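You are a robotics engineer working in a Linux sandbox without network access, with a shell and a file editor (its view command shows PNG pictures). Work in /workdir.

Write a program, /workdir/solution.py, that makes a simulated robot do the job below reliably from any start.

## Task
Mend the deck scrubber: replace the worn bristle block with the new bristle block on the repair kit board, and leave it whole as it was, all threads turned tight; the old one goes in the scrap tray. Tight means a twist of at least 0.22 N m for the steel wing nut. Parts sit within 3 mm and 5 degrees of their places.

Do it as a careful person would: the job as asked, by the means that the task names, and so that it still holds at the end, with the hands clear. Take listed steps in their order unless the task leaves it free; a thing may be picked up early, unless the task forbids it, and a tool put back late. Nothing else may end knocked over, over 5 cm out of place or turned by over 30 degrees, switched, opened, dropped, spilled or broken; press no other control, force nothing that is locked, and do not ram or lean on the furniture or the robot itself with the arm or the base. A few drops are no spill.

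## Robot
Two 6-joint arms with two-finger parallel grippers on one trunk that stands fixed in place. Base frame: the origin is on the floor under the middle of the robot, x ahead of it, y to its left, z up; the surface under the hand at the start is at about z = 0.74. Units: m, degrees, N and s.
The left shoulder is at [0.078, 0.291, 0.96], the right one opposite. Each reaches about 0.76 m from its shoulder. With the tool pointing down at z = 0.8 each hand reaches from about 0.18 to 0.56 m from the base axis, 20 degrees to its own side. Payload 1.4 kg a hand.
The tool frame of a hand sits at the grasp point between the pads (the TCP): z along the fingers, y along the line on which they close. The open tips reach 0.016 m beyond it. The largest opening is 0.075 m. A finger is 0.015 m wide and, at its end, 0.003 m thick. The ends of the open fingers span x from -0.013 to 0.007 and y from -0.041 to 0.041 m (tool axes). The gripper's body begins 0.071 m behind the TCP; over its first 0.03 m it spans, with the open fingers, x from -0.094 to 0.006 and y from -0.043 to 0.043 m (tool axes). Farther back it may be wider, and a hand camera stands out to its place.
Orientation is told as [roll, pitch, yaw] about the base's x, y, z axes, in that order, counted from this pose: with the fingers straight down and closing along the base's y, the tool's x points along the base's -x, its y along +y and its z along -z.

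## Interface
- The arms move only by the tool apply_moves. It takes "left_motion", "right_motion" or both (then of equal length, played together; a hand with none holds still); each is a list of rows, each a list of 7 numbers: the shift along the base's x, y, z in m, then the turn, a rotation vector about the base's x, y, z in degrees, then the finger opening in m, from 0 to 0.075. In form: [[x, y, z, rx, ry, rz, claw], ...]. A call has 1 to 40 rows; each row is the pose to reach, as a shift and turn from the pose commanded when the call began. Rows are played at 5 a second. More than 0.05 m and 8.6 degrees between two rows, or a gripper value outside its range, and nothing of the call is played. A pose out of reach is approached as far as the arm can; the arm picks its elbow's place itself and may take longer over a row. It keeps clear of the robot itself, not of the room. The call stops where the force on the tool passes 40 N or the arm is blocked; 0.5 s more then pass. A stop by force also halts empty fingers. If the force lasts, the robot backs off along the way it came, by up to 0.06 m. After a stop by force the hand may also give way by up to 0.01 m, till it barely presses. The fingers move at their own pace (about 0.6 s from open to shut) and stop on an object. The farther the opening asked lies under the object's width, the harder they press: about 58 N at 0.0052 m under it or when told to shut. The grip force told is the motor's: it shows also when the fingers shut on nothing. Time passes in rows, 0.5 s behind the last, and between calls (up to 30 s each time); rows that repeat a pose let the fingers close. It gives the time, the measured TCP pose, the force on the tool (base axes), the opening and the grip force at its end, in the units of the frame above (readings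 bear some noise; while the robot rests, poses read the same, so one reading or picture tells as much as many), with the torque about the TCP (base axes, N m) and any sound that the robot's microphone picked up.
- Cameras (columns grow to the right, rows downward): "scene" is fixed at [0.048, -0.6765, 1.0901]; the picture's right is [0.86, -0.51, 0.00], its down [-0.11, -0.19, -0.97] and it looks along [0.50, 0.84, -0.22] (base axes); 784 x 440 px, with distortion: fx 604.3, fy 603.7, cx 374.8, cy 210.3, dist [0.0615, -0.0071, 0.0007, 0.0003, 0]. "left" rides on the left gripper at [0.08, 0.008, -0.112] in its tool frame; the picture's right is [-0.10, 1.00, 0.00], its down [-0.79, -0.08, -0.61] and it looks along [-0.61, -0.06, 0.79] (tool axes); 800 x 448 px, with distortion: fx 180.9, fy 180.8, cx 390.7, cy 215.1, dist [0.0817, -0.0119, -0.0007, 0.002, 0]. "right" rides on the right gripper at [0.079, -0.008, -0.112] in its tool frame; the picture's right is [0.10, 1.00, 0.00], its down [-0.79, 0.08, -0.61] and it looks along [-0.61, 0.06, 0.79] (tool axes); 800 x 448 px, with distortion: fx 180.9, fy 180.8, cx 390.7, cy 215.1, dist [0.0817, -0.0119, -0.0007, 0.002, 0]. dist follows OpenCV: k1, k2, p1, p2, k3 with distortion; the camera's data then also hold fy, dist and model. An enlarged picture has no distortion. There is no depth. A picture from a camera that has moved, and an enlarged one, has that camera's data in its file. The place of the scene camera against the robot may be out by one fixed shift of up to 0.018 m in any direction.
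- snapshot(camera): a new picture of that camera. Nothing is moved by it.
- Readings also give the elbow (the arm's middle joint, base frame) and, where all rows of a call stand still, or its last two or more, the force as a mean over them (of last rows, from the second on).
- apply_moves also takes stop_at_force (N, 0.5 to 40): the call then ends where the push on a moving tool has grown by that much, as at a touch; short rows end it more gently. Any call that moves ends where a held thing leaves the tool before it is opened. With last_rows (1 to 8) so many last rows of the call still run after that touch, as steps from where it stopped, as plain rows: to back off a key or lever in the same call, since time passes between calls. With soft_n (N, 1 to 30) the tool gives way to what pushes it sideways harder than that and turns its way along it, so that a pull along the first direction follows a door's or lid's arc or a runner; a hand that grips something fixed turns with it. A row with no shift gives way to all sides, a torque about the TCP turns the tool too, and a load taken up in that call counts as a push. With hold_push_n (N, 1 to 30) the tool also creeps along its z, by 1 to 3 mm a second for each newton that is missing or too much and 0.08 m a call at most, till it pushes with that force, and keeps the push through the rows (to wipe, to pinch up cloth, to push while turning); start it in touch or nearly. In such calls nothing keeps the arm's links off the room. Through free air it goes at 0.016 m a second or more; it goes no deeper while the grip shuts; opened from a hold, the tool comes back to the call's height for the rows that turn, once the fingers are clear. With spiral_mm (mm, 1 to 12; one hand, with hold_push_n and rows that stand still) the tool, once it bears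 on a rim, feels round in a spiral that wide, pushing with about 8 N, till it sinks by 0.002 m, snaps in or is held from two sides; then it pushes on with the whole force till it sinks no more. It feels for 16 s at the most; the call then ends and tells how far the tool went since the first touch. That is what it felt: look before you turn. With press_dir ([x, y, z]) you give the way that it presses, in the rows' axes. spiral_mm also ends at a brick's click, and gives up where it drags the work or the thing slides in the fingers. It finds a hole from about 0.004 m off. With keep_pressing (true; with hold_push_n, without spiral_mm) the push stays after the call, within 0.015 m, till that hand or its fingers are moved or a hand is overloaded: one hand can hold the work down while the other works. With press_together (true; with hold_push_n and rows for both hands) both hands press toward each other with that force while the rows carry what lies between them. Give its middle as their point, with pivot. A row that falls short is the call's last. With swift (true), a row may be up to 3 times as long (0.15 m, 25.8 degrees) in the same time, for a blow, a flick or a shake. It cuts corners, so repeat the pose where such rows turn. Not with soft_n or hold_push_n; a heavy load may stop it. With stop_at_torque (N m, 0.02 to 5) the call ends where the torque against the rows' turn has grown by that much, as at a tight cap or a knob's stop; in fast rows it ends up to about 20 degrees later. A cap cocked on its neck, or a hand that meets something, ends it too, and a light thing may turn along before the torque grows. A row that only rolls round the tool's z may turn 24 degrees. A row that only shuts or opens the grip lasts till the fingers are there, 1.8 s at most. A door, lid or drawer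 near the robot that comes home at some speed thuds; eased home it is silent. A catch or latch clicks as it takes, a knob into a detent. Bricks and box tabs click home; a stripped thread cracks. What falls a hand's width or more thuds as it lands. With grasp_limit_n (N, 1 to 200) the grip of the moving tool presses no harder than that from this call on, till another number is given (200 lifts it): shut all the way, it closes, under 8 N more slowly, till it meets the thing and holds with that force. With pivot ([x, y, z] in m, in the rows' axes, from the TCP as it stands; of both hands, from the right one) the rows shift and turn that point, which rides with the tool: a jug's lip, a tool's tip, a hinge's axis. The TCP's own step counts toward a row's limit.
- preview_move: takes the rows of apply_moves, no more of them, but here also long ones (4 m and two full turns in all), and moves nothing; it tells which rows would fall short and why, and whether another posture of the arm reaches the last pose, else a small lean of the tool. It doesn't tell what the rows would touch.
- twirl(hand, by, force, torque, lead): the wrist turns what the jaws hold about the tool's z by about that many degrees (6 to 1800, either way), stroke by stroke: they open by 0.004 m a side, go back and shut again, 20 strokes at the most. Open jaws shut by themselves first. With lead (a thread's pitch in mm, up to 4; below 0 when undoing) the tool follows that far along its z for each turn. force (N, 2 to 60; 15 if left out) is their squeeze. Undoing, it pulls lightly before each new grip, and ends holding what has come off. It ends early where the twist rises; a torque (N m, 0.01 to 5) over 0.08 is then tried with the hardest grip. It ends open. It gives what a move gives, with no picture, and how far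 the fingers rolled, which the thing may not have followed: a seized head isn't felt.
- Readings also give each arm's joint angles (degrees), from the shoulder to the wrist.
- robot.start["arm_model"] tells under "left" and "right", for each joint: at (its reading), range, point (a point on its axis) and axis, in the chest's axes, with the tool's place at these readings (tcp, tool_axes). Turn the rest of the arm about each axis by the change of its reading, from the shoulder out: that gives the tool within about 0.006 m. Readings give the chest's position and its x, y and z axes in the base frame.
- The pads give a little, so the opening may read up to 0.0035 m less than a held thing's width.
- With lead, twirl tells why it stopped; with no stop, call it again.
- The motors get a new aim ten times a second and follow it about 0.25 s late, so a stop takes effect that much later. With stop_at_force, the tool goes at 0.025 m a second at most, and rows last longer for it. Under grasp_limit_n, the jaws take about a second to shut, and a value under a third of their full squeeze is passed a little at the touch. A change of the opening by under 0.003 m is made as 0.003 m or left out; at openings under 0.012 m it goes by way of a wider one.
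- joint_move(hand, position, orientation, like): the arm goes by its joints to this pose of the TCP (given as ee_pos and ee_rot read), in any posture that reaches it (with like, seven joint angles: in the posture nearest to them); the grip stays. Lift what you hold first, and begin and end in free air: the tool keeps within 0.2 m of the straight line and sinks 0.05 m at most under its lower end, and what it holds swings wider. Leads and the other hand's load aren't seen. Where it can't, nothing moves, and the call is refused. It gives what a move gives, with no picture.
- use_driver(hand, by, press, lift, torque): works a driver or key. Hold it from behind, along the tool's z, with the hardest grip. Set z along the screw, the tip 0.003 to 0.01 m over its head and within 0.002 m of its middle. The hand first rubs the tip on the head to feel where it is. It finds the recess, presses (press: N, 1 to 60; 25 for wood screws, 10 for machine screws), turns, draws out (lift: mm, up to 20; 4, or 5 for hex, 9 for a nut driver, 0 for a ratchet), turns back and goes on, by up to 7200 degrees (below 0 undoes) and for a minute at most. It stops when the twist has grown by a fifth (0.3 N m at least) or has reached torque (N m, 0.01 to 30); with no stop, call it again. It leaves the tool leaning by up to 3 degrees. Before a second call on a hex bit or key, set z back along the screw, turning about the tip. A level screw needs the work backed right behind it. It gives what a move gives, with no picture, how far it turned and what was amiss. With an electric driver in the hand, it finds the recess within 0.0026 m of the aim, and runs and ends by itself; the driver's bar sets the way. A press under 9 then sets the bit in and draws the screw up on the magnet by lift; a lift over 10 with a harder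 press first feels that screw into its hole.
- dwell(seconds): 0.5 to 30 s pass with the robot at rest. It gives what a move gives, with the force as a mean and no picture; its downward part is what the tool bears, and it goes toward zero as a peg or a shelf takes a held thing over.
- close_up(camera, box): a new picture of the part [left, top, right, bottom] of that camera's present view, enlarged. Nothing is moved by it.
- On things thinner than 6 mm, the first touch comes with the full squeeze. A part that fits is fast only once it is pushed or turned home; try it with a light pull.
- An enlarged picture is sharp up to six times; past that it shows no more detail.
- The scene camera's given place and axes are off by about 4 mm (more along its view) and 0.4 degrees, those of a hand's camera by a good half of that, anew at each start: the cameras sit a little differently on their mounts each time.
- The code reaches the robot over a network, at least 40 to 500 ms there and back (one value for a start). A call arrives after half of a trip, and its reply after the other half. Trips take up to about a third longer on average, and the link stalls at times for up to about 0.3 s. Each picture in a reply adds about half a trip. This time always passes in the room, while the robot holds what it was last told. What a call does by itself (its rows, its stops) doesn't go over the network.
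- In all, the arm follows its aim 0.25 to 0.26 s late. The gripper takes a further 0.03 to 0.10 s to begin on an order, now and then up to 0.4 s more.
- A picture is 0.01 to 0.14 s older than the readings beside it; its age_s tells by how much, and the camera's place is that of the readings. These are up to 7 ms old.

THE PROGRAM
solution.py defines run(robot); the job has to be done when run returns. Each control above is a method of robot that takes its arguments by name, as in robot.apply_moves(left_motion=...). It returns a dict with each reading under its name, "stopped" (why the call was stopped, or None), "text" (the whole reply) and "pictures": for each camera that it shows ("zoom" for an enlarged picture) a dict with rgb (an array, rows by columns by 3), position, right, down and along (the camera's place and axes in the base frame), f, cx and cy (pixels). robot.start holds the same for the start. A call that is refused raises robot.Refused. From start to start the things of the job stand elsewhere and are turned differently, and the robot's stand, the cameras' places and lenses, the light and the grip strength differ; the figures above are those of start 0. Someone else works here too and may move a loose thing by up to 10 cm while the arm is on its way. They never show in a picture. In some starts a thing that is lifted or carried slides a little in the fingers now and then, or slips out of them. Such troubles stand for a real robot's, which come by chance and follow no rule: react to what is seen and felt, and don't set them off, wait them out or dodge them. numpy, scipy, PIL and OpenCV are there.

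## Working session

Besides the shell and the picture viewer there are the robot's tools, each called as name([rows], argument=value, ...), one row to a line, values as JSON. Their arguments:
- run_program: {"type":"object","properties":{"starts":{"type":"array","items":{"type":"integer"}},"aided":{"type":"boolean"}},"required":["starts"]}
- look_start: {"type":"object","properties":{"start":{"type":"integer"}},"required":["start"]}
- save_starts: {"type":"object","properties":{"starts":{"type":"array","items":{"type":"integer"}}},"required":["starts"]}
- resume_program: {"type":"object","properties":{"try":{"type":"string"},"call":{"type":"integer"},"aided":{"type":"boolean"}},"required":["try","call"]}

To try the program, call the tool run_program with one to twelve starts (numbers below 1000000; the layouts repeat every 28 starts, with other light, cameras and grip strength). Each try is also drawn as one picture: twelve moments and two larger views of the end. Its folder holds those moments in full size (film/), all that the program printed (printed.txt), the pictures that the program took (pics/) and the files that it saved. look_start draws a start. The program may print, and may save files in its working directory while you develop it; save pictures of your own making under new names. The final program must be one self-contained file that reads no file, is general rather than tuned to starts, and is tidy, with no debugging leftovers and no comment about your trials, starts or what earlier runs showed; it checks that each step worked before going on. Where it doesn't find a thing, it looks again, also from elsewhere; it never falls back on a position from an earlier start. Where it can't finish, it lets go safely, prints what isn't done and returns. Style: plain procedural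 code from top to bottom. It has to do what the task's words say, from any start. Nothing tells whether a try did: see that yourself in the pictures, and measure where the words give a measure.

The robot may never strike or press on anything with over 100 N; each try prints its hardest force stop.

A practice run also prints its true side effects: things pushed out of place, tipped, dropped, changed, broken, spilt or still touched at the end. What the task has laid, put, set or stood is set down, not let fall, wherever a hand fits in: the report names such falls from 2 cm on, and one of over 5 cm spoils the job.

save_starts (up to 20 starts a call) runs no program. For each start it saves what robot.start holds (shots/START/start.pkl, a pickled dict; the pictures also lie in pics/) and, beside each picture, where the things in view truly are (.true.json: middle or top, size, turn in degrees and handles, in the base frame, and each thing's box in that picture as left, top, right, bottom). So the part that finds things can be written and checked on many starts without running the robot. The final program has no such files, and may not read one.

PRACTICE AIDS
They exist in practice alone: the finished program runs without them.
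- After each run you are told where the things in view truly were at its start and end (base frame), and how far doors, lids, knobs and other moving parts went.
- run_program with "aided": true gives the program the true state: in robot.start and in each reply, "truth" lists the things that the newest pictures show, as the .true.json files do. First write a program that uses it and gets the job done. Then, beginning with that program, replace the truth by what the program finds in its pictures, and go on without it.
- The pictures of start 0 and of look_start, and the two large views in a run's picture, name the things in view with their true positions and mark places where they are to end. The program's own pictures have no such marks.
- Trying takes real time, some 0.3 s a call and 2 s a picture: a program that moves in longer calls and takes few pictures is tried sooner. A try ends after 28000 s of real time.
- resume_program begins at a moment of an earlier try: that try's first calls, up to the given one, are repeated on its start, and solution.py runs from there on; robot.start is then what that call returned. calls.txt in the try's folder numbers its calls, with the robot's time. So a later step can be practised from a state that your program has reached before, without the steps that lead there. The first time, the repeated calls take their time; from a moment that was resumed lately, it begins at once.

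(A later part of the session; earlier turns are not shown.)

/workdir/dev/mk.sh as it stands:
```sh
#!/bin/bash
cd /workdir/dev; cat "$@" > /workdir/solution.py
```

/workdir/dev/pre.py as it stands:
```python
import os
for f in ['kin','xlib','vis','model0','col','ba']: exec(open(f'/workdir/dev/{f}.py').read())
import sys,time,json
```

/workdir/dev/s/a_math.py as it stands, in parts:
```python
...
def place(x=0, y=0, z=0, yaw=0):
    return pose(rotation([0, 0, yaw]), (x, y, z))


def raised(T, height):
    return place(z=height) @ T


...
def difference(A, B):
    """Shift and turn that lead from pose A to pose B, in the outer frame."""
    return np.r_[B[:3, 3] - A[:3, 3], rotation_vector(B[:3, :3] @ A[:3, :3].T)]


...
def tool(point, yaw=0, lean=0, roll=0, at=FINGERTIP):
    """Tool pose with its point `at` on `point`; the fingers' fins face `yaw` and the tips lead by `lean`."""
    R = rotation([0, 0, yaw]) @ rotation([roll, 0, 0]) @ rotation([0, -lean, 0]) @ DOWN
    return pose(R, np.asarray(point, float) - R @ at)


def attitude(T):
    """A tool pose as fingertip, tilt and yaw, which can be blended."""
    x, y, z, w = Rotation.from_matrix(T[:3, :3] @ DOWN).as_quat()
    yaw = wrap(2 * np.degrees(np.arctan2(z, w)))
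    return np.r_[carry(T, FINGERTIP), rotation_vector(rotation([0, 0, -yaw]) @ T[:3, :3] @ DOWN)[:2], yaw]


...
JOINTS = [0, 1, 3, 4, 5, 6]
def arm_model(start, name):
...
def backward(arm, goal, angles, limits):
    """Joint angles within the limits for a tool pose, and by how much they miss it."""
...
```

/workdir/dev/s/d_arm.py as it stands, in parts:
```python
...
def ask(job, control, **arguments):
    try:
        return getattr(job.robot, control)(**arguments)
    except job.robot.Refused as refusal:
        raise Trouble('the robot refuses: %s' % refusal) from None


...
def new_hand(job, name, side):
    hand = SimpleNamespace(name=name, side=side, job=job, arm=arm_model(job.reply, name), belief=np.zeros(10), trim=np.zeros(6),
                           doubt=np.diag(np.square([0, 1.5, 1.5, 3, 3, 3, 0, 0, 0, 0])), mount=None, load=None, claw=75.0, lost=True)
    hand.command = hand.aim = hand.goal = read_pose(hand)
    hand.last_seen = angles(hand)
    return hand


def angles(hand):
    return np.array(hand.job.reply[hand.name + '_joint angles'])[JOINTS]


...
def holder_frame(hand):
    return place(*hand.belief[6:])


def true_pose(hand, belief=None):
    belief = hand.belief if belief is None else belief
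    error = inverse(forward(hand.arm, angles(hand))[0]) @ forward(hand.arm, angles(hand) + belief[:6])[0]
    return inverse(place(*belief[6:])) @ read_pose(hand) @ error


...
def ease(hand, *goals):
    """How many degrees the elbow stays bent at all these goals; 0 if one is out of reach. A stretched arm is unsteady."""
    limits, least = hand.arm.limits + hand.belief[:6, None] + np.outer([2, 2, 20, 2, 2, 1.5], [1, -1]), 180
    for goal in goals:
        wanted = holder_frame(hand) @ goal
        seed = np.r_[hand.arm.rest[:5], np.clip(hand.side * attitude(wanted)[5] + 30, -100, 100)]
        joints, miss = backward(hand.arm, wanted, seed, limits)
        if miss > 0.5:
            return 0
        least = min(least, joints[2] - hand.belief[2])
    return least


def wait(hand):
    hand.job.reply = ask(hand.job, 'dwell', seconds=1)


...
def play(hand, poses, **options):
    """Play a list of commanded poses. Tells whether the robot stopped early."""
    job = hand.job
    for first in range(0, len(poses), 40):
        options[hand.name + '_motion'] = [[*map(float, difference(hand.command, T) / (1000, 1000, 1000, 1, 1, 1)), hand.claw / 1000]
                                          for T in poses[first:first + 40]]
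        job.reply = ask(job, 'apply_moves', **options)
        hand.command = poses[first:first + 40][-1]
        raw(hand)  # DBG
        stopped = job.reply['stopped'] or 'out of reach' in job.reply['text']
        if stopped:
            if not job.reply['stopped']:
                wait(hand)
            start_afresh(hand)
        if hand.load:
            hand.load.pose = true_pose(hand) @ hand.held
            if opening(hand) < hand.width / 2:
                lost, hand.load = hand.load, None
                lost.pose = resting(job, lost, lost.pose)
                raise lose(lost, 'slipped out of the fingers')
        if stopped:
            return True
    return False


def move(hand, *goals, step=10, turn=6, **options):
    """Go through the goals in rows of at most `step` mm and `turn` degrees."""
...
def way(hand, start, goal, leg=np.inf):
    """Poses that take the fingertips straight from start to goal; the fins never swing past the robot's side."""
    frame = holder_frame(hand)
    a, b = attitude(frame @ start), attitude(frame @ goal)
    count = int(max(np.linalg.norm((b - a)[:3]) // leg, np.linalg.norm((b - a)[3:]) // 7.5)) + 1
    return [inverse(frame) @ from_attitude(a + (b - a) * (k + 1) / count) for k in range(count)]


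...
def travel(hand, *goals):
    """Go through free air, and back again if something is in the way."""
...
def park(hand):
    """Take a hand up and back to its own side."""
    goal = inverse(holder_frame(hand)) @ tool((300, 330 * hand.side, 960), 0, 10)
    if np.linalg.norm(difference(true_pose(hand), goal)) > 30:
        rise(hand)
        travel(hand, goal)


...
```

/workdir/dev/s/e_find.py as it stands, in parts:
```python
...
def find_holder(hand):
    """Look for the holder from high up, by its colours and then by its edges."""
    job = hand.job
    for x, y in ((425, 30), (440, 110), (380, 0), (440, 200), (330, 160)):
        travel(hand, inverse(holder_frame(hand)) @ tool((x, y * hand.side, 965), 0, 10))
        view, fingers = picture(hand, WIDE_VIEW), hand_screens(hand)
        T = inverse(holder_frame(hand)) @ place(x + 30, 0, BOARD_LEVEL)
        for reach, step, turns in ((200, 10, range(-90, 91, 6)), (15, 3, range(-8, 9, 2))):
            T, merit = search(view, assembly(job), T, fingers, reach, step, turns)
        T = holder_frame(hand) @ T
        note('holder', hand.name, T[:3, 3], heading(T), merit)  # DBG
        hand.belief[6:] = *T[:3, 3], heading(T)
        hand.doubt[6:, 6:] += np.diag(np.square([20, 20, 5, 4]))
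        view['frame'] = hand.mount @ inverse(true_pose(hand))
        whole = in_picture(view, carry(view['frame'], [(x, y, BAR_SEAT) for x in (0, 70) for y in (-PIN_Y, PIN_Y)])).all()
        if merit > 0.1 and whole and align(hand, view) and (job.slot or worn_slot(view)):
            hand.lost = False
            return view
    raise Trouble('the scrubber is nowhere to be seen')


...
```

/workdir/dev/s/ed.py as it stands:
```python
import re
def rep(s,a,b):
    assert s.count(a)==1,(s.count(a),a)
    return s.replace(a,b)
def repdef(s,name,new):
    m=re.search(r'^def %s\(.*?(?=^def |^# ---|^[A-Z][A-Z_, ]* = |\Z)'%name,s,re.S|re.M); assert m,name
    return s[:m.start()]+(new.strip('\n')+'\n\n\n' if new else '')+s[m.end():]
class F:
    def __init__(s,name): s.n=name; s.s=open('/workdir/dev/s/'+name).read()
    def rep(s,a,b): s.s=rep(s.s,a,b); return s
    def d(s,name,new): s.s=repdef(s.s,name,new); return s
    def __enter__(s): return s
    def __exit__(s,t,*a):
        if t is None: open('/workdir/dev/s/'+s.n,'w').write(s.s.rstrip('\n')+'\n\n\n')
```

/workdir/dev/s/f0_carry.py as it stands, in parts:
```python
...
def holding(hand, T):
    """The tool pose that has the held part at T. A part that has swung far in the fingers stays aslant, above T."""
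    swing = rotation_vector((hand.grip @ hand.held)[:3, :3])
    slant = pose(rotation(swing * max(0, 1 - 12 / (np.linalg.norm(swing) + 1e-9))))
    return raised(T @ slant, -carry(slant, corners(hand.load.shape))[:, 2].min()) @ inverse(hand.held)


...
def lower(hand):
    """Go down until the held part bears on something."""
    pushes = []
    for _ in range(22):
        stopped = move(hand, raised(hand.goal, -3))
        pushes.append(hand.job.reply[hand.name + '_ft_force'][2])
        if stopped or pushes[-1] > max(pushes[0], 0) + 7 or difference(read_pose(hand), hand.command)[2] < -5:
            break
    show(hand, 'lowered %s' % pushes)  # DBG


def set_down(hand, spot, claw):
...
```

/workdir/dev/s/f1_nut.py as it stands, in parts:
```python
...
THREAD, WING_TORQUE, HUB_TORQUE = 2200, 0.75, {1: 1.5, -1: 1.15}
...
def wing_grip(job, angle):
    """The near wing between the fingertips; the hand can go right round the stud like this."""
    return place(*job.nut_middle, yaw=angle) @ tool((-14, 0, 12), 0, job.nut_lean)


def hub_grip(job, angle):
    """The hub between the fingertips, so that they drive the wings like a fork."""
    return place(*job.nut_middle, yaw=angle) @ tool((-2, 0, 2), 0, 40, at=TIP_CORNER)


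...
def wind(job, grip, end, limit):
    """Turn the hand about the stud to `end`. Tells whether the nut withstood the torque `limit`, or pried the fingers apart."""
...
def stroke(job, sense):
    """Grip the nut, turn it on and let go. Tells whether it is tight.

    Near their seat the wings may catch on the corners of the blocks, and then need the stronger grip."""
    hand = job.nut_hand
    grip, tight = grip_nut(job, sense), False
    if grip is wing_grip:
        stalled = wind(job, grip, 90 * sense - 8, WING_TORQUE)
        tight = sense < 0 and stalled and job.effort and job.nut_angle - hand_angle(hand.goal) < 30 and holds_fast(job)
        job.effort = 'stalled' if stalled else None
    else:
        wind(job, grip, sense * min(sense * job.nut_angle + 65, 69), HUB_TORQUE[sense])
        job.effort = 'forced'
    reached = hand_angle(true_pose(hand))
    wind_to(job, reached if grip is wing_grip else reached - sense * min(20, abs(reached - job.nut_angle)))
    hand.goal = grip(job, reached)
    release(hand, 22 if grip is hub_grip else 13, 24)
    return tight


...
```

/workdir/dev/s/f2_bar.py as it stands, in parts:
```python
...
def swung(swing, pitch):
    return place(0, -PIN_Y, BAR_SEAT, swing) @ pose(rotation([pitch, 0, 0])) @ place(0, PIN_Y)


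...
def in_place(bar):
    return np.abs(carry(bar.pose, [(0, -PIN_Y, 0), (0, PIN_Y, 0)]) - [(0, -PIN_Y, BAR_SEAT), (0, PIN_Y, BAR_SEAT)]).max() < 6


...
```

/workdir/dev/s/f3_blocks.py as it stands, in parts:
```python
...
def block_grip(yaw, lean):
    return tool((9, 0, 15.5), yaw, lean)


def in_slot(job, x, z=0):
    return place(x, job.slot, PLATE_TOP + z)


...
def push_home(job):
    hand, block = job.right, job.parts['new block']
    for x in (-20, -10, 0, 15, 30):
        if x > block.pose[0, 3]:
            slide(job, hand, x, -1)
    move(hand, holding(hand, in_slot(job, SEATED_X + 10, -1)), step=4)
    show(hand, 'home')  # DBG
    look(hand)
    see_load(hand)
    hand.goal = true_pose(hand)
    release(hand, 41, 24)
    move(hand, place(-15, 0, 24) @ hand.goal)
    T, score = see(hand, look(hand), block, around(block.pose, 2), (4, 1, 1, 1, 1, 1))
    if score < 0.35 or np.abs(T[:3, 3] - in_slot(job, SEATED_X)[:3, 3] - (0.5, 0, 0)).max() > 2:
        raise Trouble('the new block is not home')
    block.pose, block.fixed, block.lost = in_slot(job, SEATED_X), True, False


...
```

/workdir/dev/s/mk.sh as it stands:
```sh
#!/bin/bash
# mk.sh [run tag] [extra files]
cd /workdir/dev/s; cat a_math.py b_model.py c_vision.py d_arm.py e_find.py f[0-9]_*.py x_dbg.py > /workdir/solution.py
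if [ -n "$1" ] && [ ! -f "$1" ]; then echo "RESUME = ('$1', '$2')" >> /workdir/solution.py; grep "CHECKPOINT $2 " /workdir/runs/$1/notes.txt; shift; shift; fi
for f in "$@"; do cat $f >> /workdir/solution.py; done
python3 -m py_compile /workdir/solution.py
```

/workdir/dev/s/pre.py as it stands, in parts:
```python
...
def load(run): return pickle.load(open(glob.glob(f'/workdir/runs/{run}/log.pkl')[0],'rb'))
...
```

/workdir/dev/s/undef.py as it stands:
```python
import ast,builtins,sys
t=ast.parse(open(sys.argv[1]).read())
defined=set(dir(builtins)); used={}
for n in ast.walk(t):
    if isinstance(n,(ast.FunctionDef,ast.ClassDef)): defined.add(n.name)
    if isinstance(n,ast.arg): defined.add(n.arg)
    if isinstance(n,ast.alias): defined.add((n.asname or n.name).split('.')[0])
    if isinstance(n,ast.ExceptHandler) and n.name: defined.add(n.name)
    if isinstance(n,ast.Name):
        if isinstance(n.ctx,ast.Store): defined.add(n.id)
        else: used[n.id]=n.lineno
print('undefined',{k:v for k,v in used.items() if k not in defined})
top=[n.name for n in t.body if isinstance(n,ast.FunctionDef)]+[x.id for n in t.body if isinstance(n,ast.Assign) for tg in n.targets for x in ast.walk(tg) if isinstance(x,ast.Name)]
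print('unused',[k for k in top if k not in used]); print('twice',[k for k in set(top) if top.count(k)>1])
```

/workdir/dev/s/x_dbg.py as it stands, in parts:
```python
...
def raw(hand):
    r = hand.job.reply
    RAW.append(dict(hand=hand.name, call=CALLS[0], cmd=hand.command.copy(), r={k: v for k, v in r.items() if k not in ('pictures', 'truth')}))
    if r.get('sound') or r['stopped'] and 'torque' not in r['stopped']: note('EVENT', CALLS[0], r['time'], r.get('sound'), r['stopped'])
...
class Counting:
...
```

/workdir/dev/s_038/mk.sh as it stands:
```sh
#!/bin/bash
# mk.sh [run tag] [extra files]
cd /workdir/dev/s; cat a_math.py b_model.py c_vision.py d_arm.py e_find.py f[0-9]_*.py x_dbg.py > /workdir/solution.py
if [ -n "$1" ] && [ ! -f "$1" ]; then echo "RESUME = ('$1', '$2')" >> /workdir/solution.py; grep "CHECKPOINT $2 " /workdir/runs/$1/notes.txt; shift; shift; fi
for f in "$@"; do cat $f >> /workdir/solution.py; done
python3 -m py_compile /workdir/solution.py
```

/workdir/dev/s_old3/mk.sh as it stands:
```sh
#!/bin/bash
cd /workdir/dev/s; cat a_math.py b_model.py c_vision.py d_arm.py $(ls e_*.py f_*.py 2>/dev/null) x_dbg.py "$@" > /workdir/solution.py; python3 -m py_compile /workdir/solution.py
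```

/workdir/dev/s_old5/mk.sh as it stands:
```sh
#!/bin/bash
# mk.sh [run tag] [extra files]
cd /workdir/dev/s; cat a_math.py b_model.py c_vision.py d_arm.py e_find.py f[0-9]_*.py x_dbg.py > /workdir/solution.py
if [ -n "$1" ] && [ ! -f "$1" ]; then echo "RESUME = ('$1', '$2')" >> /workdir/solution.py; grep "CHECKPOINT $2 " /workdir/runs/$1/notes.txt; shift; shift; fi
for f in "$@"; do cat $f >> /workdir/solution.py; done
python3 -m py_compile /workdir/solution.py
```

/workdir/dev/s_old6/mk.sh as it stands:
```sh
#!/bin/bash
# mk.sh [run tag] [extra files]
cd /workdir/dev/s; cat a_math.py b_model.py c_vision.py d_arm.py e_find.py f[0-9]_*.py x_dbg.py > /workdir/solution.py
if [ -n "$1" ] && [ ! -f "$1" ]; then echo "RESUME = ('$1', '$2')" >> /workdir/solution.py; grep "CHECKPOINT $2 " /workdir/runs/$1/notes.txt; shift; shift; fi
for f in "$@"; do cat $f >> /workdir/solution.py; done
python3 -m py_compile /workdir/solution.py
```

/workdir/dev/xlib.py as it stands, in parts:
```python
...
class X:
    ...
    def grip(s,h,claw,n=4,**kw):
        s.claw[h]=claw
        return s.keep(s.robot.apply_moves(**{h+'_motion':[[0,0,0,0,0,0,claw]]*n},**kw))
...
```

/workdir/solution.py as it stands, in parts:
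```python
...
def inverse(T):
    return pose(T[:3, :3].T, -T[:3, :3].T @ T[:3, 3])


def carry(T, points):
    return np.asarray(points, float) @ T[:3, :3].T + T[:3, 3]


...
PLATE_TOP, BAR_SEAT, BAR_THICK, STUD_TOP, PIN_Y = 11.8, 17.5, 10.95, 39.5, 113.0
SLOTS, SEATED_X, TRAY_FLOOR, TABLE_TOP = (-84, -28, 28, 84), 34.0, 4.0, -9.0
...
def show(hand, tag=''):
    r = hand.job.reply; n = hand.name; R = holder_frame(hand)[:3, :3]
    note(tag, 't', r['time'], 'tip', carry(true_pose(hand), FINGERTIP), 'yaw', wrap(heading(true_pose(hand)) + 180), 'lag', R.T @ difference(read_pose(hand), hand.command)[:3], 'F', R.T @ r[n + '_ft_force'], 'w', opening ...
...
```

View /tmp/m.png

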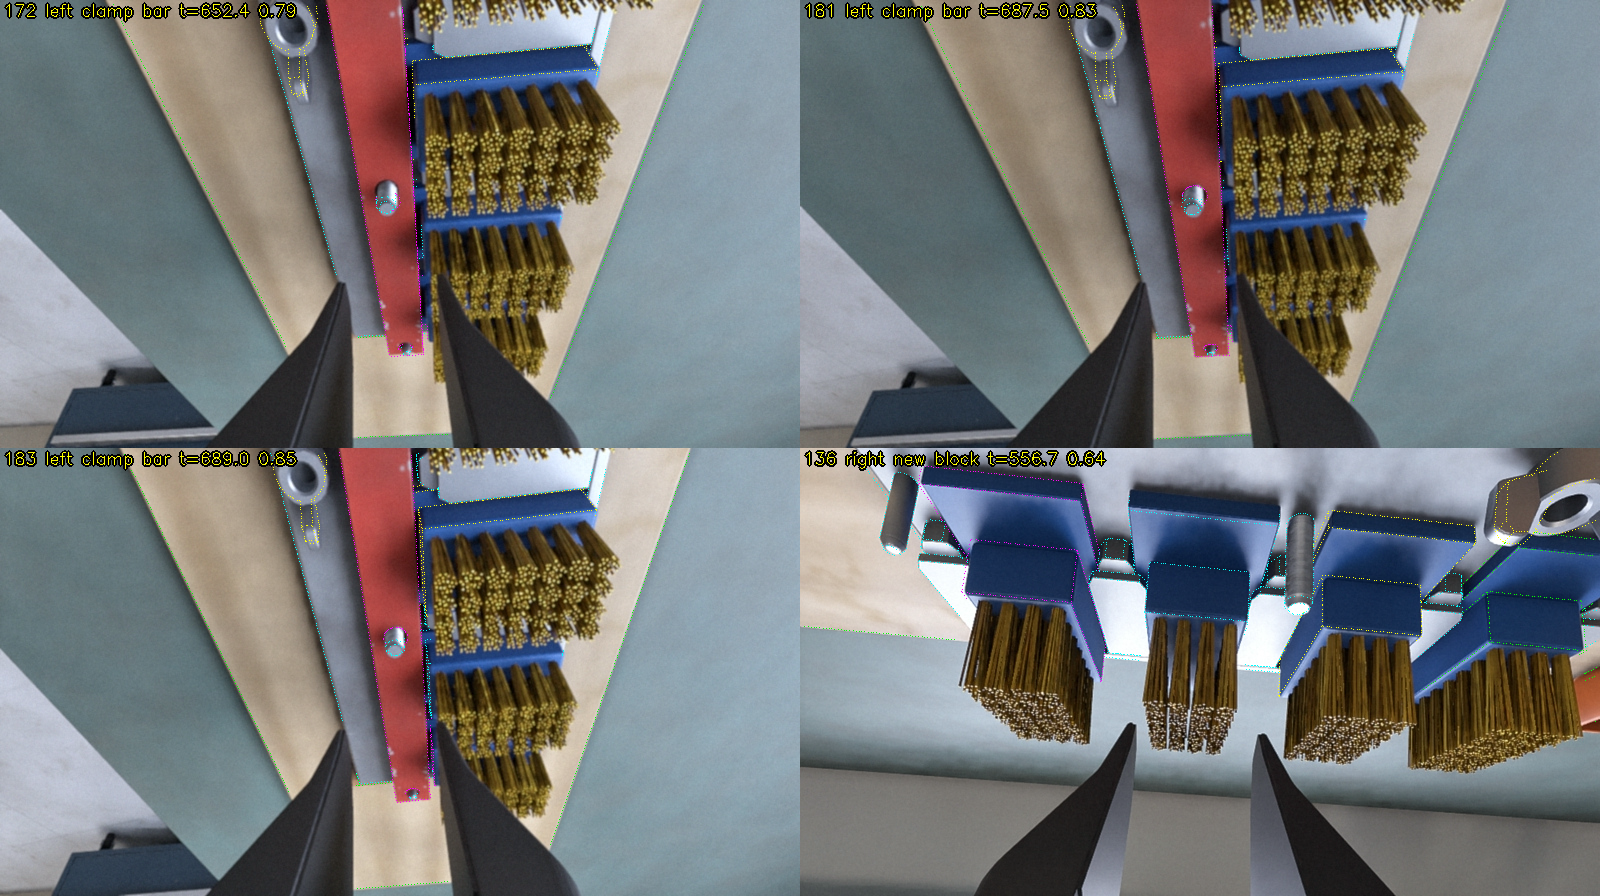

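```bash
cd /workdir/dev/s; cat > /tmp/x1.py <<'E'

def run(robot):
    job = SimpleNamespace(robot=Counting(robot), reply=robot.start, parts={}, slot=None)
    job.left, job.right = job.hands = new_hand(job, 'left', 1), new_hand(job, 'right', -1)
    for hand in job.hands: park(hand)
    hand = job.right
    for step in (35, 15):
        travel(hand, tool((410, -190, 945), 0, 25))
        goal = tool((425, -30, 965), 0, 10)
        move(hand, *way(hand, true_pose(hand), goal), step=step, turn=8)
        for k in range(4):
            print(step, job.reply['time'], difference(true_pose(hand), goal), angles(hand))
            job.reply = robot.dwell(seconds=0.5)
E
./mk.sh /tmp/x1.py
```

```text
(no output)
```

run_program(starts=[32])

```text
start 32: the program ran to its end; ended at 22 s after 14 calls; force stops 0; side effects: none; picture: runs/040_start32/film.png
truly, at the start (base frame, m): bristle block middle [0.407, 0.102, 0.787], turned -45.0 degrees; bristle block middle [0.447, 0.062, 0.787], turned -45.0 degrees; bristle block middle [0.594, -0.132, 0.775], turned 170.0 degrees; bristle block middle [0.526, -0.017, 0.787], turned -45.0 degrees; clamp bar middle [0.443, 0.018, 0.772], turned -45.0 degrees; steel wing nut middle [0.443, 0.018, 0.788], turned -45.0 degrees; worn bristle block middle [0.486, 0.022, 0.778], turned -45.0 degrees; scrap top [0.297, 0.205, 0.753], turned -45.0 degrees; scrap tray middle [0.297, 0.205, 0.763], turned -45.0 degrees; scrubber holder middle [0.458, 0.034, 0.769], turned -45.0 degrees; repair kit board middle [0.453, 0.028, 0.747], turned -45.0 degrees
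truly, at the end (base frame, m): bristle block middle [0.407, 0.102, 0.787], turned -45.0 degrees; bristle block middle [0.447, 0.062, 0.787], turned -45.0 degrees; bristle block middle [0.594, -0.132, 0.775], turned 170.0 degrees; bristle block middle [0.526, -0.017, 0.787], turned -45.0 degrees; clamp bar middle [0.443, 0.018, 0.772], turned -45.0 degrees; steel wing nut middle [0.443, 0.018, 0.788], turned -45.0 degrees; worn bristle block middle [0.486, 0.022, 0.778], turned -45.0 degrees; scrap top [0.297, 0.205, 0.753], turned -45.0 degrees; scrubber holder middle [0.458, 0.034, 0.769], turned -45.0 degrees; repair kit board middle [0.453, 0.028, 0.747], turned -45.0 degrees; scrap tray middle [0.297, 0.205, 0.763], turned -45.0 degrees
35 7.8 [-23.38 -16.3   -1.44  -4.07   6.11  -0.55] [35.7 46.9 37.3 80.3 96.  34.7]
35 8.9 [-24.18 -16.9   -2.04  -4.16   6.32  -0.48] [35.7 47.  37.  80.3 95.9 34.7]
35 10.0 [-24.28 -16.9   -2.14  -4.16   6.32  -0.48] [35.7 47.  37.  80.3 95.9 34.7]
35 11.1 [-24.28 -16.9   -2.14  -4.26   6.32  -0.5 ] [35.7 47.  37.  80.3 95.9 34.7]
15 17.1 [-23.28 -16.7   -0.84  -3.87   6.12  -0.3 ] [35.7 47.  37.3 80.3 96.1 34.9]
15 18.2 [-24.18 -16.9   -2.24  -4.15   6.42  -0.38] [35.7 47.  37.  80.3 96.1 34.9]
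15 19.3 [-24.28 -16.9   -2.24  -4.15   6.42  -0.38] [35.7 47.  36.9 80.3 96.1 34.9]
15 20.4 [-24.28 -17.    -2.24  -4.15   6.42  -0.38] [35.7 47.  36.9 80.3 96.1 34.9]
```

```bash
cd /workdir/dev/s; cat > /tmp/q.py <<'E'
exec(open('/workdir/dev/s/pre.py').read())
st=pickle.load(open(glob.glob('/workdir/shots/*/start.pkl')[0],'rb'))
print(st['arm_model']['left']['range'],st['arm_model']['right']['range'])
for d in sorted(glob.glob('/workdir/runs/03[89]_*')):
    R=pickle.load(open(d+'/raw.pkl','rb')); out=[]
    cps=sorted(glob.glob(d+'/cp_put_*back.pkl')); job=pickle.load(open(cps[0],'rb'))[0] if cps else None
    for n in ('left','right'):
        E=[e for e in R if e['hand']==n]
        q=np.array([np.array(e['r'][n+'_joint angles'])[JOINTS] for e in E]); k=q[:,3].argmax(); e=E[k]
        arm=arm_model(st,n); want=backward(arm,e['cmd'],q[k],arm.limits+[-20,20])[0]
        out.append('%s max %.1f want %.1f j5 %.0f c%d belief %s'%(n,q[k,3],want[3],q[k,4],e['call'],getattr(job,n).belief[:6].round(1) if job else ''))
    print(d[14:],*out,sep=' | ')
E
python3 /tmp/q.py
```

```text
[[-148.0, 173.0], [-88.0, 118.0], [0.0, 0.0], [2.0, 175.0], [-88.0, 88.0], [2.0, 178.0], [-118.0, 118.0]] [[-148.0, 173.0], [-88.0, 118.0], [0.0, 0.0], [2.0, 175.0], [-88.0, 88.0], [2.0, 178.0], [-118.0, 118.0]]
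038_start12 | left max 78.3 want 78.6 j5 95 c6 belief [ 0.   0.2 -0.2  0.2  3.8  1.3] | right max 79.0 want 78.0 j5 93 c427 belief [ 0.   1.4  0.2 -0.1  1.5 -1.4]
038_start17 | left max 83.8 want 83.9 j5 99 c266 belief [ 0.  -1.1  1.6 -2.2 -2.4  1.7] | right max 80.7 want 81.3 j5 84 c539 belief [ 0.   0.   0.4  0.6 -1.3  1.6]
038_start19 | left max 78.6 want 78.7 j5 98 c538 belief [ 0.  -0.3  0.9 -0.9 -1.4 -0.6] | right max 78.4 want 78.6 j5 95 c12 belief [ 0.   0.2  1.4  1.  -1.2 -4.3]
038_start21 | left max 86.5 want 87.2 j5 116 c554 belief [ 0.   0.   0.8  3.   0.7 -1.1] | right max 78.3 want 78.6 j5 95 c12 belief [ 0.  -0.5  1.1 -4.7  1.3  0.5]
038_start23 | left max 85.1 want 86.5 j5 127 c68 belief [ 0.   0.7 -0.1  3.2 -0.2 -3.1] | right max 78.1 want 78.6 j5 95 c12 belief [ 0.   0.   1.3 -3.8 -1.3 -1.9]
038_start24 | left max 87.5 want 90.8 j5 98 c463 belief [ 0.   0.1  0.9 -4.6 -0.5 -2.8] | right max 78.6 want 78.6 j5 95 c12 belief [ 0.   0.4  0.4  0.2  0.1 -3.6]
038_start25 | left max 80.7 want 80.5 j5 95 c537 belief [ 0.  -0.3  0.  -0.9  1.2 -1.1] | right max 78.3 want 78.6 j5 95 c12 belief [ 0.  -0.6  1.9 -0.4 -0.3  1.5]
038_start26 | left max 88.4 want 98.8 j5 129 c69 belief [ 0.   0.4 -0.1 -2.6 -0.7 -4.2] | right max 78.1 want 78.6 j5 95 c12 belief [ 0.  -0.4  1.8 -0.8 -0.8  1.6]
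038_start27 | left max 78.0 want 78.7 j5 95 c6 belief [ 0.  -0.8  0.9  1.9  1.5  1.4] | right max 78.1 want 78.6 j5 95 c12 belief [ 0.   0.3  1.1 -1.2  1.  -0.8]
038_start3 | left max 80.9 want 80.6 j5 94 c273 belief [ 0.  -0.7  0.9 -0.5  2.1  4.6] | right max 82.8 want 82.6 j5 81 c570 belief [ 0.   0.2  0.7 -0.7  2.   2.3]
038_start37 | left max 84.4 want 84.2 j5 96 c455 belief [ 0.   0.8  0.2  2.6  1.2 -6.3] | right max 87.7 want 88.2 j5 100 c190 belief [ 0.   0.4 -0.4 -1.7 -0.5  1.4]
038_start39 | left max 87.6 want 87.9 j5 97 c432 belief [ 0.   1.5 -1.2 -0.1  0.4  2.9] | right max 83.0 want 82.6 j5 82 c565 belief [ 0.  -0.6  0.5 -0.6  0.9  0.3]
039_start12 | left max 88.3 want 91.4 j5 124 c69 belief [ 0.   0.1 -0.1  0.3  3.8  1.4] | right max 85.4 want 88.9 j5 96 c12 belief [ 0.  -0.4  1.8  0.8  1.9  0.6]
039_start17 | left max 87.8 want 88.9 j5 96 c6 belief [ 0.   0.3  0.  -2.1 -2.4  0.5] | right max 87.7 want 88.9 j5 96 c12 belief [ 0.  -0.2  0.2  1.2 -1.2  2. ]
039_start21 | left max 84.3 want 95.4 j5 96 c7 belief [ 0.  -0.   0.7  3.   0.6 -1.1] | right max 88.6 want 88.9 j5 96 c16 belief [ 0.  -1.5  1.5 -4.3  1.2  0.4]
039_start3 | left max 87.5 want 88.9 j5 96 c6 belief [ 0.   0.1 -0.2 -0.3  1.1  3.9] | right max 88.2 want 88.9 j5 96 c12 belief [ 0.  -0.6  1.5 -1.   1.9  2.5]
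039_start32 | left max 86.6 want 88.9 j5 96 c6 belief  | right max 80.1 want 88.9 j5 96 c12 belief 
039_start33 | left max 85.4 want 88.9 j5 96 c6 belief [ 0.   0.3 -0.   2.7  0.5  2.1] | right max 87.1 want 88.9 j5 96 c15 belief [ 0.  -0.8  1.7 -0.3  1.8 -1.9]
039_start37 | left max 82.2 want 88.9 j5 96 c6 belief  | right max 66.0 want 65.8 j5 89 c2 belief 
039_start39 | left max 87.4 want 88.9 j5 96 c6 belief [ 0.   0.4 -0.5  0.3  0.5  4.8] | right max 87.8 want 88.9 j5 96 c12 belief [ 0.  -0.2  0.2 -0.6  0.8  0.1]
039_start41 | left max 87.5 want 88.9 j5 96 c6 belief  | right max 81.9 want 88.9 j5 96 c12 belief 
039_start44 | left max 82.0 want 88.9 j5 96 c6 belief  | right max 66.0 want 65.8 j5 89 c2 belief 
039_start45 | left max 87.7 want 88.9 j5 96 c6 belief [ 0.   0.3 -0.1 -1.8 -2.4  0.8] | right max 87.7 want 88.9 j5 96 c12 belief [ 0.  -0.4  0.2  1.4 -1.1  2. ]
039_start48 | left max 85.8 want 88.9 j5 96 c6 belief  | right max 80.1 want 88.9 j5 96 c12 belief 
```

```bash
cd /workdir/dev/s; cat > /tmp/q.py <<'E'
exec(open('/workdir/dev/s/pre.py').read())
st=pickle.load(open(glob.glob('/workdir/shots/*/start.pkl')[0],'rb'))
def J(n,T):
    arm=arm_model(st,n); side=1 if n=='left' else -1
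    seed=np.r_[arm.rest[:5], np.clip(side*attitude(T)[5]+30,-100,100)]
    q,m=backward(arm,T,seed,arm.limits+[-1,20]); return '%3.0f/%3.0f/%4.0f%s'%(q[2],q[3],q[5],'!' if m>.5 else ' ')
for p in ((430,100,965,10),(425,30,965,10),(425,50,955,15),(420,40,960,15),(440,110,960,15),(380,0,960,15),(440,200,960,15),(330,160,960,15)): print(p,J('left',tool(p[:3],0,p[3])))
for name,H,n in (('A',place(476,50,749,0),'left'),('B',place(443,18,749,45),'right')):
    job=SimpleNamespace(nut_middle=np.array([0,0,35.]))
    for job.nut_lean in (7,10,13):
        print(name,job.nut_lean,[J(n,H@raised(wing_grip(job,a),24)) for a in (-98,-70,-45,-20,0,20,45,70,83)])
    job.nut_middle[2]=28.5
    print(' hub',[J(n,H@raised(hub_grip(job,a),24)) for a in (-69,-60,-45,-20,0,20,45,55,60,69)])
    print(' nut',[J(n,H@place(x,y,z)@tool((0,-14,12),-90,l)) for x,y,z in ((0,0,45),(-25,60,62)) for l in (-2,10,22)])
    print(' bar',[J('left',H@place(x,y,z,a)@tool((0,0,3.5),-90,l)) for x,y,z,a in ((-77,0,41,0),(-39,-7,41,20),(0,0,87,0)) for l in (3,15,27)])
    print(' slotL',[J('left',H@place(x,-28,z)@block_grip(0,l)) for x,z in ((34,36),(19,60),(-54,45)) for l in (20,30,45)])
    print(' slotR',[J('right',H@place(x,-28,z)@block_grip(0,l)) for x,z in ((34,36),(19,60),(-54,45)) for l in (20,30,45)])
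    print(' tray',[J('left',H@place(x,y,z)@block_grip(0,l)) for x,y,z in ((-54,165,45),(29,235,60)) for l in (20,30,45)])
E
python3 /tmp/q.py
```

```text
(430, 100, 965, 10)  57/ 79/  27 
(425, 30, 965, 10)  35/ 89/  35 
(425, 50, 955, 15)  59/ 73/  34 
(420, 40, 960, 15)  57/ 75/  35 
(440, 110, 960, 15)  66/ 70/  26 
(380, 0, 960, 15)  58/ 75/  43 
(440, 200, 960, 15)  79/ 65/  14 
(330, 160, 960, 15) 102/ 62/  27 
A 7 [' 57/ 66/ -66 ', ' 57/ 63/ -38 ', ' 58/ 61/ -14 ', ' 58/ 61/  11 ', ' 58/ 62/  30 ', ' 57/ 64/  50 ', ' 57/ 67/  75 ', ' 57/ 70/ 100 ', ' 56/ 72/ 113 ']
A 10 [' 60/ 63/ -67 ', ' 63/ 58/ -39 ', ' 65/ 55/ -14 ', ' 65/ 55/  11 ', ' 64/ 57/  31 ', ' 62/ 60/  51 ', ' 59/ 66/  76 ', ' 55/ 72/ 101 ', ' 53/ 75/ 115 ']
A 13 [' 63/ 61/ -68 ', ' 68/ 53/ -39 ', ' 71/ 50/ -14 ', ' 71/ 49/  11 ', ' 69/ 52/  31 ', ' 66/ 56/  51 ', ' 60/ 64/  77 ', ' 53/ 74/ 103 ', ' 49/ 78/ 116 ']
 hub ['101/ 13/ -37 ', '105/  7/ -28 ', '109/  1/ -13 ', '109/ -0/  10 ', '104/  8/  30 ', ' 93/ 25/  52 ', ' 70/ 55/  84 ', ' 57/ 70/  97 ', ' 49/ 77/ 104 ', ' 28/ 94/ 114 ']
 nut [' 27/ 82/ -53 ', ' 55/ 62/ -56 ', ' 70/ 49/ -58 ', ' 66/ 65/ -57 ', ' 78/ 55/ -61 ', ' 87/ 46/ -64 ']
 bar [' 81/ 52/ -50 ', ' 93/ 40/ -53 ', '103/ 29/ -56 ', ' 63/ 60/ -33 ', ' 82/ 42/ -35 ', ' 98/ 24/ -36 ', ' 42/ 76/ -56 ', ' 60/ 62/ -59 ', ' 73/ 50/ -61 ']
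 slotL [' 53/ 51/  31 ', ' 73/ 32/  31 ', ' 94/  5/  29 ', ' 57/ 52/  32 ', ' 76/ 34/  32 ', ' 97/  8/  30 ', ' 85/ 39/  37 ', ' 97/ 24/  37 ', '113/  2/  36 ']
 slotR [' 28/ 63/  35 ', ' 59/ 39/  35 ', ' 83/ 12/  32 ', ' 37/ 62/  36 ', ' 63/ 41/  36 ', ' 86/ 15/  33 ', ' 73/ 45/  41 ', ' 86/ 31/  41 ', '103/  9/  40 ']
 tray ['114/ 24/  13 ', '126/  8/  13 ', '142/-18/  12 ', ' 90/ 34/   2 ', '105/ 17/   2 ', '124/-11/   2 ']
B 7 [' 49/ 73/  92 ', ' 49/ 69/  64 ', ' 50/ 67/  39 ', ' 50/ 65/  14 ', ' 50/ 65/  -5 ', ' 50/ 66/ -25 ', ' 49/ 68/ -49 ', ' 49/ 70/ -74 ', ' 49/ 72/ -87 ']
B 10 [' 48/ 74/  93 ', ' 53/ 66/  65 ', ' 56/ 61/  39 ', ' 58/ 58/  15 ', ' 58/ 58/  -5 ', ' 57/ 59/ -25 ', ' 55/ 63/ -50 ', ' 51/ 69/ -75 ', ' 49/ 72/ -89 ']
B 13 [' 47/ 74/  94 ', ' 56/ 64/  65 ', ' 62/ 56/  40 ', ' 65/ 52/  15 ', ' 65/ 52/  -5 ', ' 64/ 54/ -25 ', ' 60/ 59/ -51 ', ' 53/ 68/ -76 ', ' 49/ 73/ -90 ']
 hub [' 78/ 41/  68 ', ' 86/ 30/  56 ', ' 96/ 16/  39 ', '105/  2/  14 ', '106/  1/  -5 ', '102/  7/ -24 ', ' 89/ 26/ -51 ', ' 81/ 37/ -63 ', ' 76/ 43/ -70 ', ' 66/ 55/ -82 ']
 nut [' 44/ 73/  77 ', ' 50/ 69/  82 ', ' 53/ 67/  86 ', ' 63/ 66/  84 ', ' 64/ 66/  89 ', ' 63/ 68/  94 ']
 bar [' 51/ 65/   1 ', ' 78/ 40/   1 ', ' 98/ 18/   1 ', ' 46/ 68/  15 ', ' 75/ 43/  16 ', ' 95/ 21/  16 ', ' 38/ 77/  -8 ', ' 71/ 50/  -8 ', ' 92/ 28/  -8 ']
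 slotL [' 49/ 66/  79 ', ' 53/ 63/  82 ', ' 56/ 62/  87 ', ' 46/ 71/  81 ', ' 50/ 69/  84 ', ' 52/ 68/  90 ', ' 50/ 70/  89 ', ' 49/ 72/  94 ', ' 42/ 79/ 101 ']
 slotR [' 52/ 48/  -8 ', ' 76/ 26/  -7 ', ' 99/ -4/  -7 ', ' 58/ 48/  -8 ', ' 80/ 27/  -8 ', '103/ -2/  -7 ', ' 90/ 32/  -9 ', '105/ 15/  -9 ', '124/-13/  -8 ']
 tray ['121/ 41/  89 ', '121/ 44/  96 ', '117/ 51/ 108 ', '135/ 35/  68 ', '138/ 33/  75 ', '140/ 33/  86 ']
```

```bash
cd /workdir/dev/s; cat > /tmp/e2.py <<'E'
exec(open('/workdir/dev/s/ed.py').read())
with F('d_arm.py') as f:
    f.rep("""    limits, least = hand.arm.limits + hand.belief[:6, None] + np.outer([2, 2, 20, 2, 2, 1.5], [1, -1]), 180
""", """    margins = np.c_[hand.belief[:6].clip(min=0), hand.belief[:6].clip(max=0)] + np.outer([2, 2, 20, 3, 2, 1.5], [1, -1])
    limits, least = hand.arm.limits + margins, 180
""")
    f.d('wait', '')
    f.rep("""            if not job.reply['stopped']:
                wait(hand)
""", "")
with F('e_find.py') as f:
    f.rep("        wait(hand)\n", "        hand.job.reply = ask(hand.job, 'dwell', seconds=1)\n")
    f.rep("((425, 30), (440, 110), (380, 0), (440, 200), (330, 160)):\n        travel(hand, inverse(holder_frame(hand)) @ tool((x, y * hand.side, 965), 0, 10))",
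          "((420, 45), (440, 110), (380, 0), (440, 200), (330, 160)):\n        with suppress(Trouble):\n            travel(hand, inverse(holder_frame(hand)) @ tool((x, y * hand.side, 958), 0, 15))")
with F('f0_carry.py') as f:
    f.rep("1 - 12 / (", "1 - 10 / (")
    f.rep("""    show(hand, 'lowered %s' % pushes)  # DBG
""", """    show(hand, 'lowered %s' % pushes)  # DBG
    move(hand, raised(hand.goal, 0 if stopped else 2.5))
""")
    f.rep('"""Go down until the held part bears on something."""', '"""Go down until the held part bears on something, then ease the push."""')
with F('f1_nut.py') as f:
    f.rep("""        wind(job, grip, sense * min(sense * job.nut_angle + 65, 69), HUB_TORQUE[sense])
""", """        ends = sense * (min(sense * job.nut_angle + 65, 69) - np.arange(0, 25, 3))
        wind(job, grip, next((end for end in ends if ease(hand, raised(grip(job, end), 24)) > 30), ends[-1]), HUB_TORQUE[sense])
""")
with F('f2_bar.py') as f:
    f.rep("""    return np.abs(carry(bar.pose, [(0, -PIN_Y, 0), (0, PIN_Y, 0)]) - [(0, -PIN_Y, BAR_SEAT), (0, PIN_Y, BAR_SEAT)]).max() < 6
""", """    ends = [(0, -PIN_Y, 0), (0, PIN_Y, 0)]
    return (np.abs(carry(bar.pose, ends) - carry(swung(0, 0), ends)) < (6, 8, 11)).all()
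""")
with F('f3_blocks.py') as f:
    f.rep("""    if score < 0.35 or np.abs(T[:3, 3] - in_slot(job, SEATED_X)[:3, 3] - (0.5, 0, 0)).max() > 2:
""", """    x, y, z = T[:3, 3] - in_slot(job, SEATED_X)[:3, 3]
    if score < 0.35 or x < -1.5 or abs(y) > 3 or z > 4:
""")
E
python3 /tmp/e2.py && ./mk.sh && python3 undef.py /workdir/solution.py; grep -h -B2 "^CHECKPOINT fit_new_block" /workdir/runs/03[789]_*/notes.txt | grep "^see"; grep -n -B12 -A30 "TROUBLE the wing nut is not" /workdir/runs/039_start3/notes.txt | grep -v "^.*      #" | cut -c1-200
```

```text
undefined {}
unused ['scene_shot', 'tru']
twice []
see new block [ 35.4  -28.18  11.25  -0.25  -1.7   -0.01] 0.63
see new block [ 34.64 -27.37  12.27  -0.76  -2.67  -0.96] 0.66
see new block [ 35.59 -27.03  13.01   0.7   -4.32   0.46] 0.78
see new block [ 34.64 -27.94   9.85  -0.35   1.05   0.03] 0.62
see new block [ 35.47 -27.28  12.68  -0.07  -3.9    0.02] 0.7
see new block [ 35.3  -27.54  12.35  -1.06  -3.05  -0.17] 0.69
see new block [ 35.78 -27.03  10.56   0.17   0.73   0.46] 0.58
see new block [ 34.69 -27.15   9.8    0.04   1.4    0.19] 0.63
see new block [ 34.6  -27.82  10.27  -0.6    1.19  -0.1 ] 0.71
see new block [ 35.71 -27.53  12.91   1.37  -4.81   0.84] 0.63
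see new block [ 36.16 -28.43  12.13  -0.37  -1.6   -0.58] 0.5
see new block [ 35.46 -27.5   10.51   0.04   0.99  -0.02] 0.6
see new block [ 36.   -28.53  10.8   -0.84  -0.09   0.19] 0.59
see new block [ 35.57 -27.94  10.25  -0.81   1.41  -0.55] 0.62
see new block [ 34.27 -27.7   10.34  -1.8    1.33  -0.52] 0.66
see new block [ 35.74 -27.66  10.77   0.14   0.28   0.43] 0.6
see new block [ 35.68 -27.64  11.03  -0.56   0.43  -0.37] 0.61
see new block [ 36.23 -27.64  10.44  -0.47   0.09  -0.39] 0.63
see new block [ 34.73 -27.18  10.1    0.09   0.82   0.36] 0.69
see new block [ 34.53 -28.28  10.05   0.18   1.29   0.23] 0.58
see new block [ 34.13 -28.76  12.16  -0.83  -1.83  -0.58] 0.72
see new block [ 34.8  -27.85  10.04  -0.42   1.11  -0.02] 0.63
see new block [ 35.45 -28.72  12.98  -0.31  -4.17  -0.05] 0.73
see new block [ 36.2  -28.46  11.1   -0.85  -0.21  -0.32] 0.63
see new block [ 36.19 -27.25  11.71   0.55  -1.17   0.02] 0.56
see new block [ 34.7  -27.19  10.05   0.5    1.06   0.24] 0.57
see new block [ 35.37 -28.82  13.52  -1.74  -3.86  -0.77] 0.58
see new block [ 35.51 -27.08  13.75   1.18  -5.03   0.82] 0.74
510-guide [ 0  6 38] -3.1 t 719.2 tip [  0.37 110.8   47.32] yaw -90.26 lag [0.22 0.35 0.06] F [-0.95  1.72  0.9 ] w 21.9 17.1  
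511-guide [ 0.  -0.8 38. ] -3.2 t 722.3 tip [ -0.32 112.66  20.8 ] yaw -90.33 lag [ 0.75  0.59 -0.6 ] F [-0.93 -0.62  2.9 ] w 21.9 17.6  
512-look left [ 5.41 -1.21  0.23 -0.02  1.75  0.47] [0.61 0.61 0.61] 239
514-see clamp bar [ 0.6   1.95 20.63  0.31  0.52 -0.32] 0.88
516-CHECKPOINT put_bar_back call 512 t 728.1
517-===== put_nut_back 728.1
518-look right [-0.98  3.05  1.59 -1.66 -0.98  0.03] [0.54 0.55 0.54] 704
520-see wing nut [-23.63  60.95  11.8    0.     0.    -8.55] 0.39
522:TROUBLE the wing nut is not where it was 736.0
523-CHECKPOINT trouble516 call 516 t 736.0
524-look right [ 2.45 -6.46  0.32  0.31  2.13  0.03] [0.45 0.64 0.64] 674
526-   merits [0.43 0.27 0.24 0.22 0.22 0.21 0.18 0.19 0.2  0.19 0.22 0.22 0.24 0.26 0.27]
527-see wing nut [-24.24  61.01  11.83  -0.     0.45   0.6 ] 0.65
529-look right [-1.99 -0.27 -1.36  0.39 -1.45  0.24] [0.67 0.64 0.63] 710
531-see wing nut [-24.56  60.85  11.8    0.     0.     0.38] 0.59
533-look right [ 0.41 -1.51 -0.23  0.19 -0.33  0.02] [0.63 0.59 0.63] 681
535-see wing nut [-24.63  60.65  11.8   -0.     0.     0.14] 0.56
537-   descend [ 0.1   0.49 -0.71]
538-look right [-0.29 -1.45 -0.65 -0.08 -0.   -0.22] [0.65 0.6  0.65] 627
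540-see wing nut [-25.07  60.38  39.63   2.47   1.5    0.99] 0.58
542-   held wing nut [ 0.02  1.78 -0.84  2.71  1.31  1.22] all [ 0.02  1.78 -0.84  2.71  1.31  1.22] w 2.7 at [-25.07  60.38  39.63] 0.58
543-look right [ 0.06 -0.47 -0.5   0.46  0.12 -0.03] [0.67 0.6  0.6 ] 578
545-see wing nut [-25.44  61.59  45.    -3.2   -1.32  -1.22] 0.63
547-   held wing nut [ 0.01  0.49  0.98 -3.47 -1.57 -1.36] all [ 0.04  2.22  0.16 -0.76 -0.26 -0.14] w 2.7 at [-25.44  61.59  45.  ] 0.63
548-see wing nut [-23.88  40.67  46.76   3.08   1.13   0.3 ] 0.59
550-   held wing nut [-0.   -0.44 -1.03  3.53  1.57  1.42] all [ 0.04  1.77 -0.86  2.76  1.32  1.28] w 2.7 at [-23.88  40.67  46.76] 0.59
551-see wing nut [-24.93   0.85  46.35  -3.55  -1.53  -1.61] 0.61
```

```bash
cd /workdir/dev/s; echo "INJECT = (1, {'wing nut': (0.45, 1, 5), 'clamp bar': (0.4, 0, 5), 'worn block': (0.55, 0, 10), 'new block': (0.65, 0, 9)})" > /tmp/inj.py; ./mk.sh /tmp/inj.py; tail -3 /workdir/solution.py
```

```text
INJECT = (1, {'wing nut': (0.45, 1, 5), 'clamp bar': (0.4, 0, 5), 'worn block': (0.55, 0, 10), 'new block': (0.65, 0, 9)})
```

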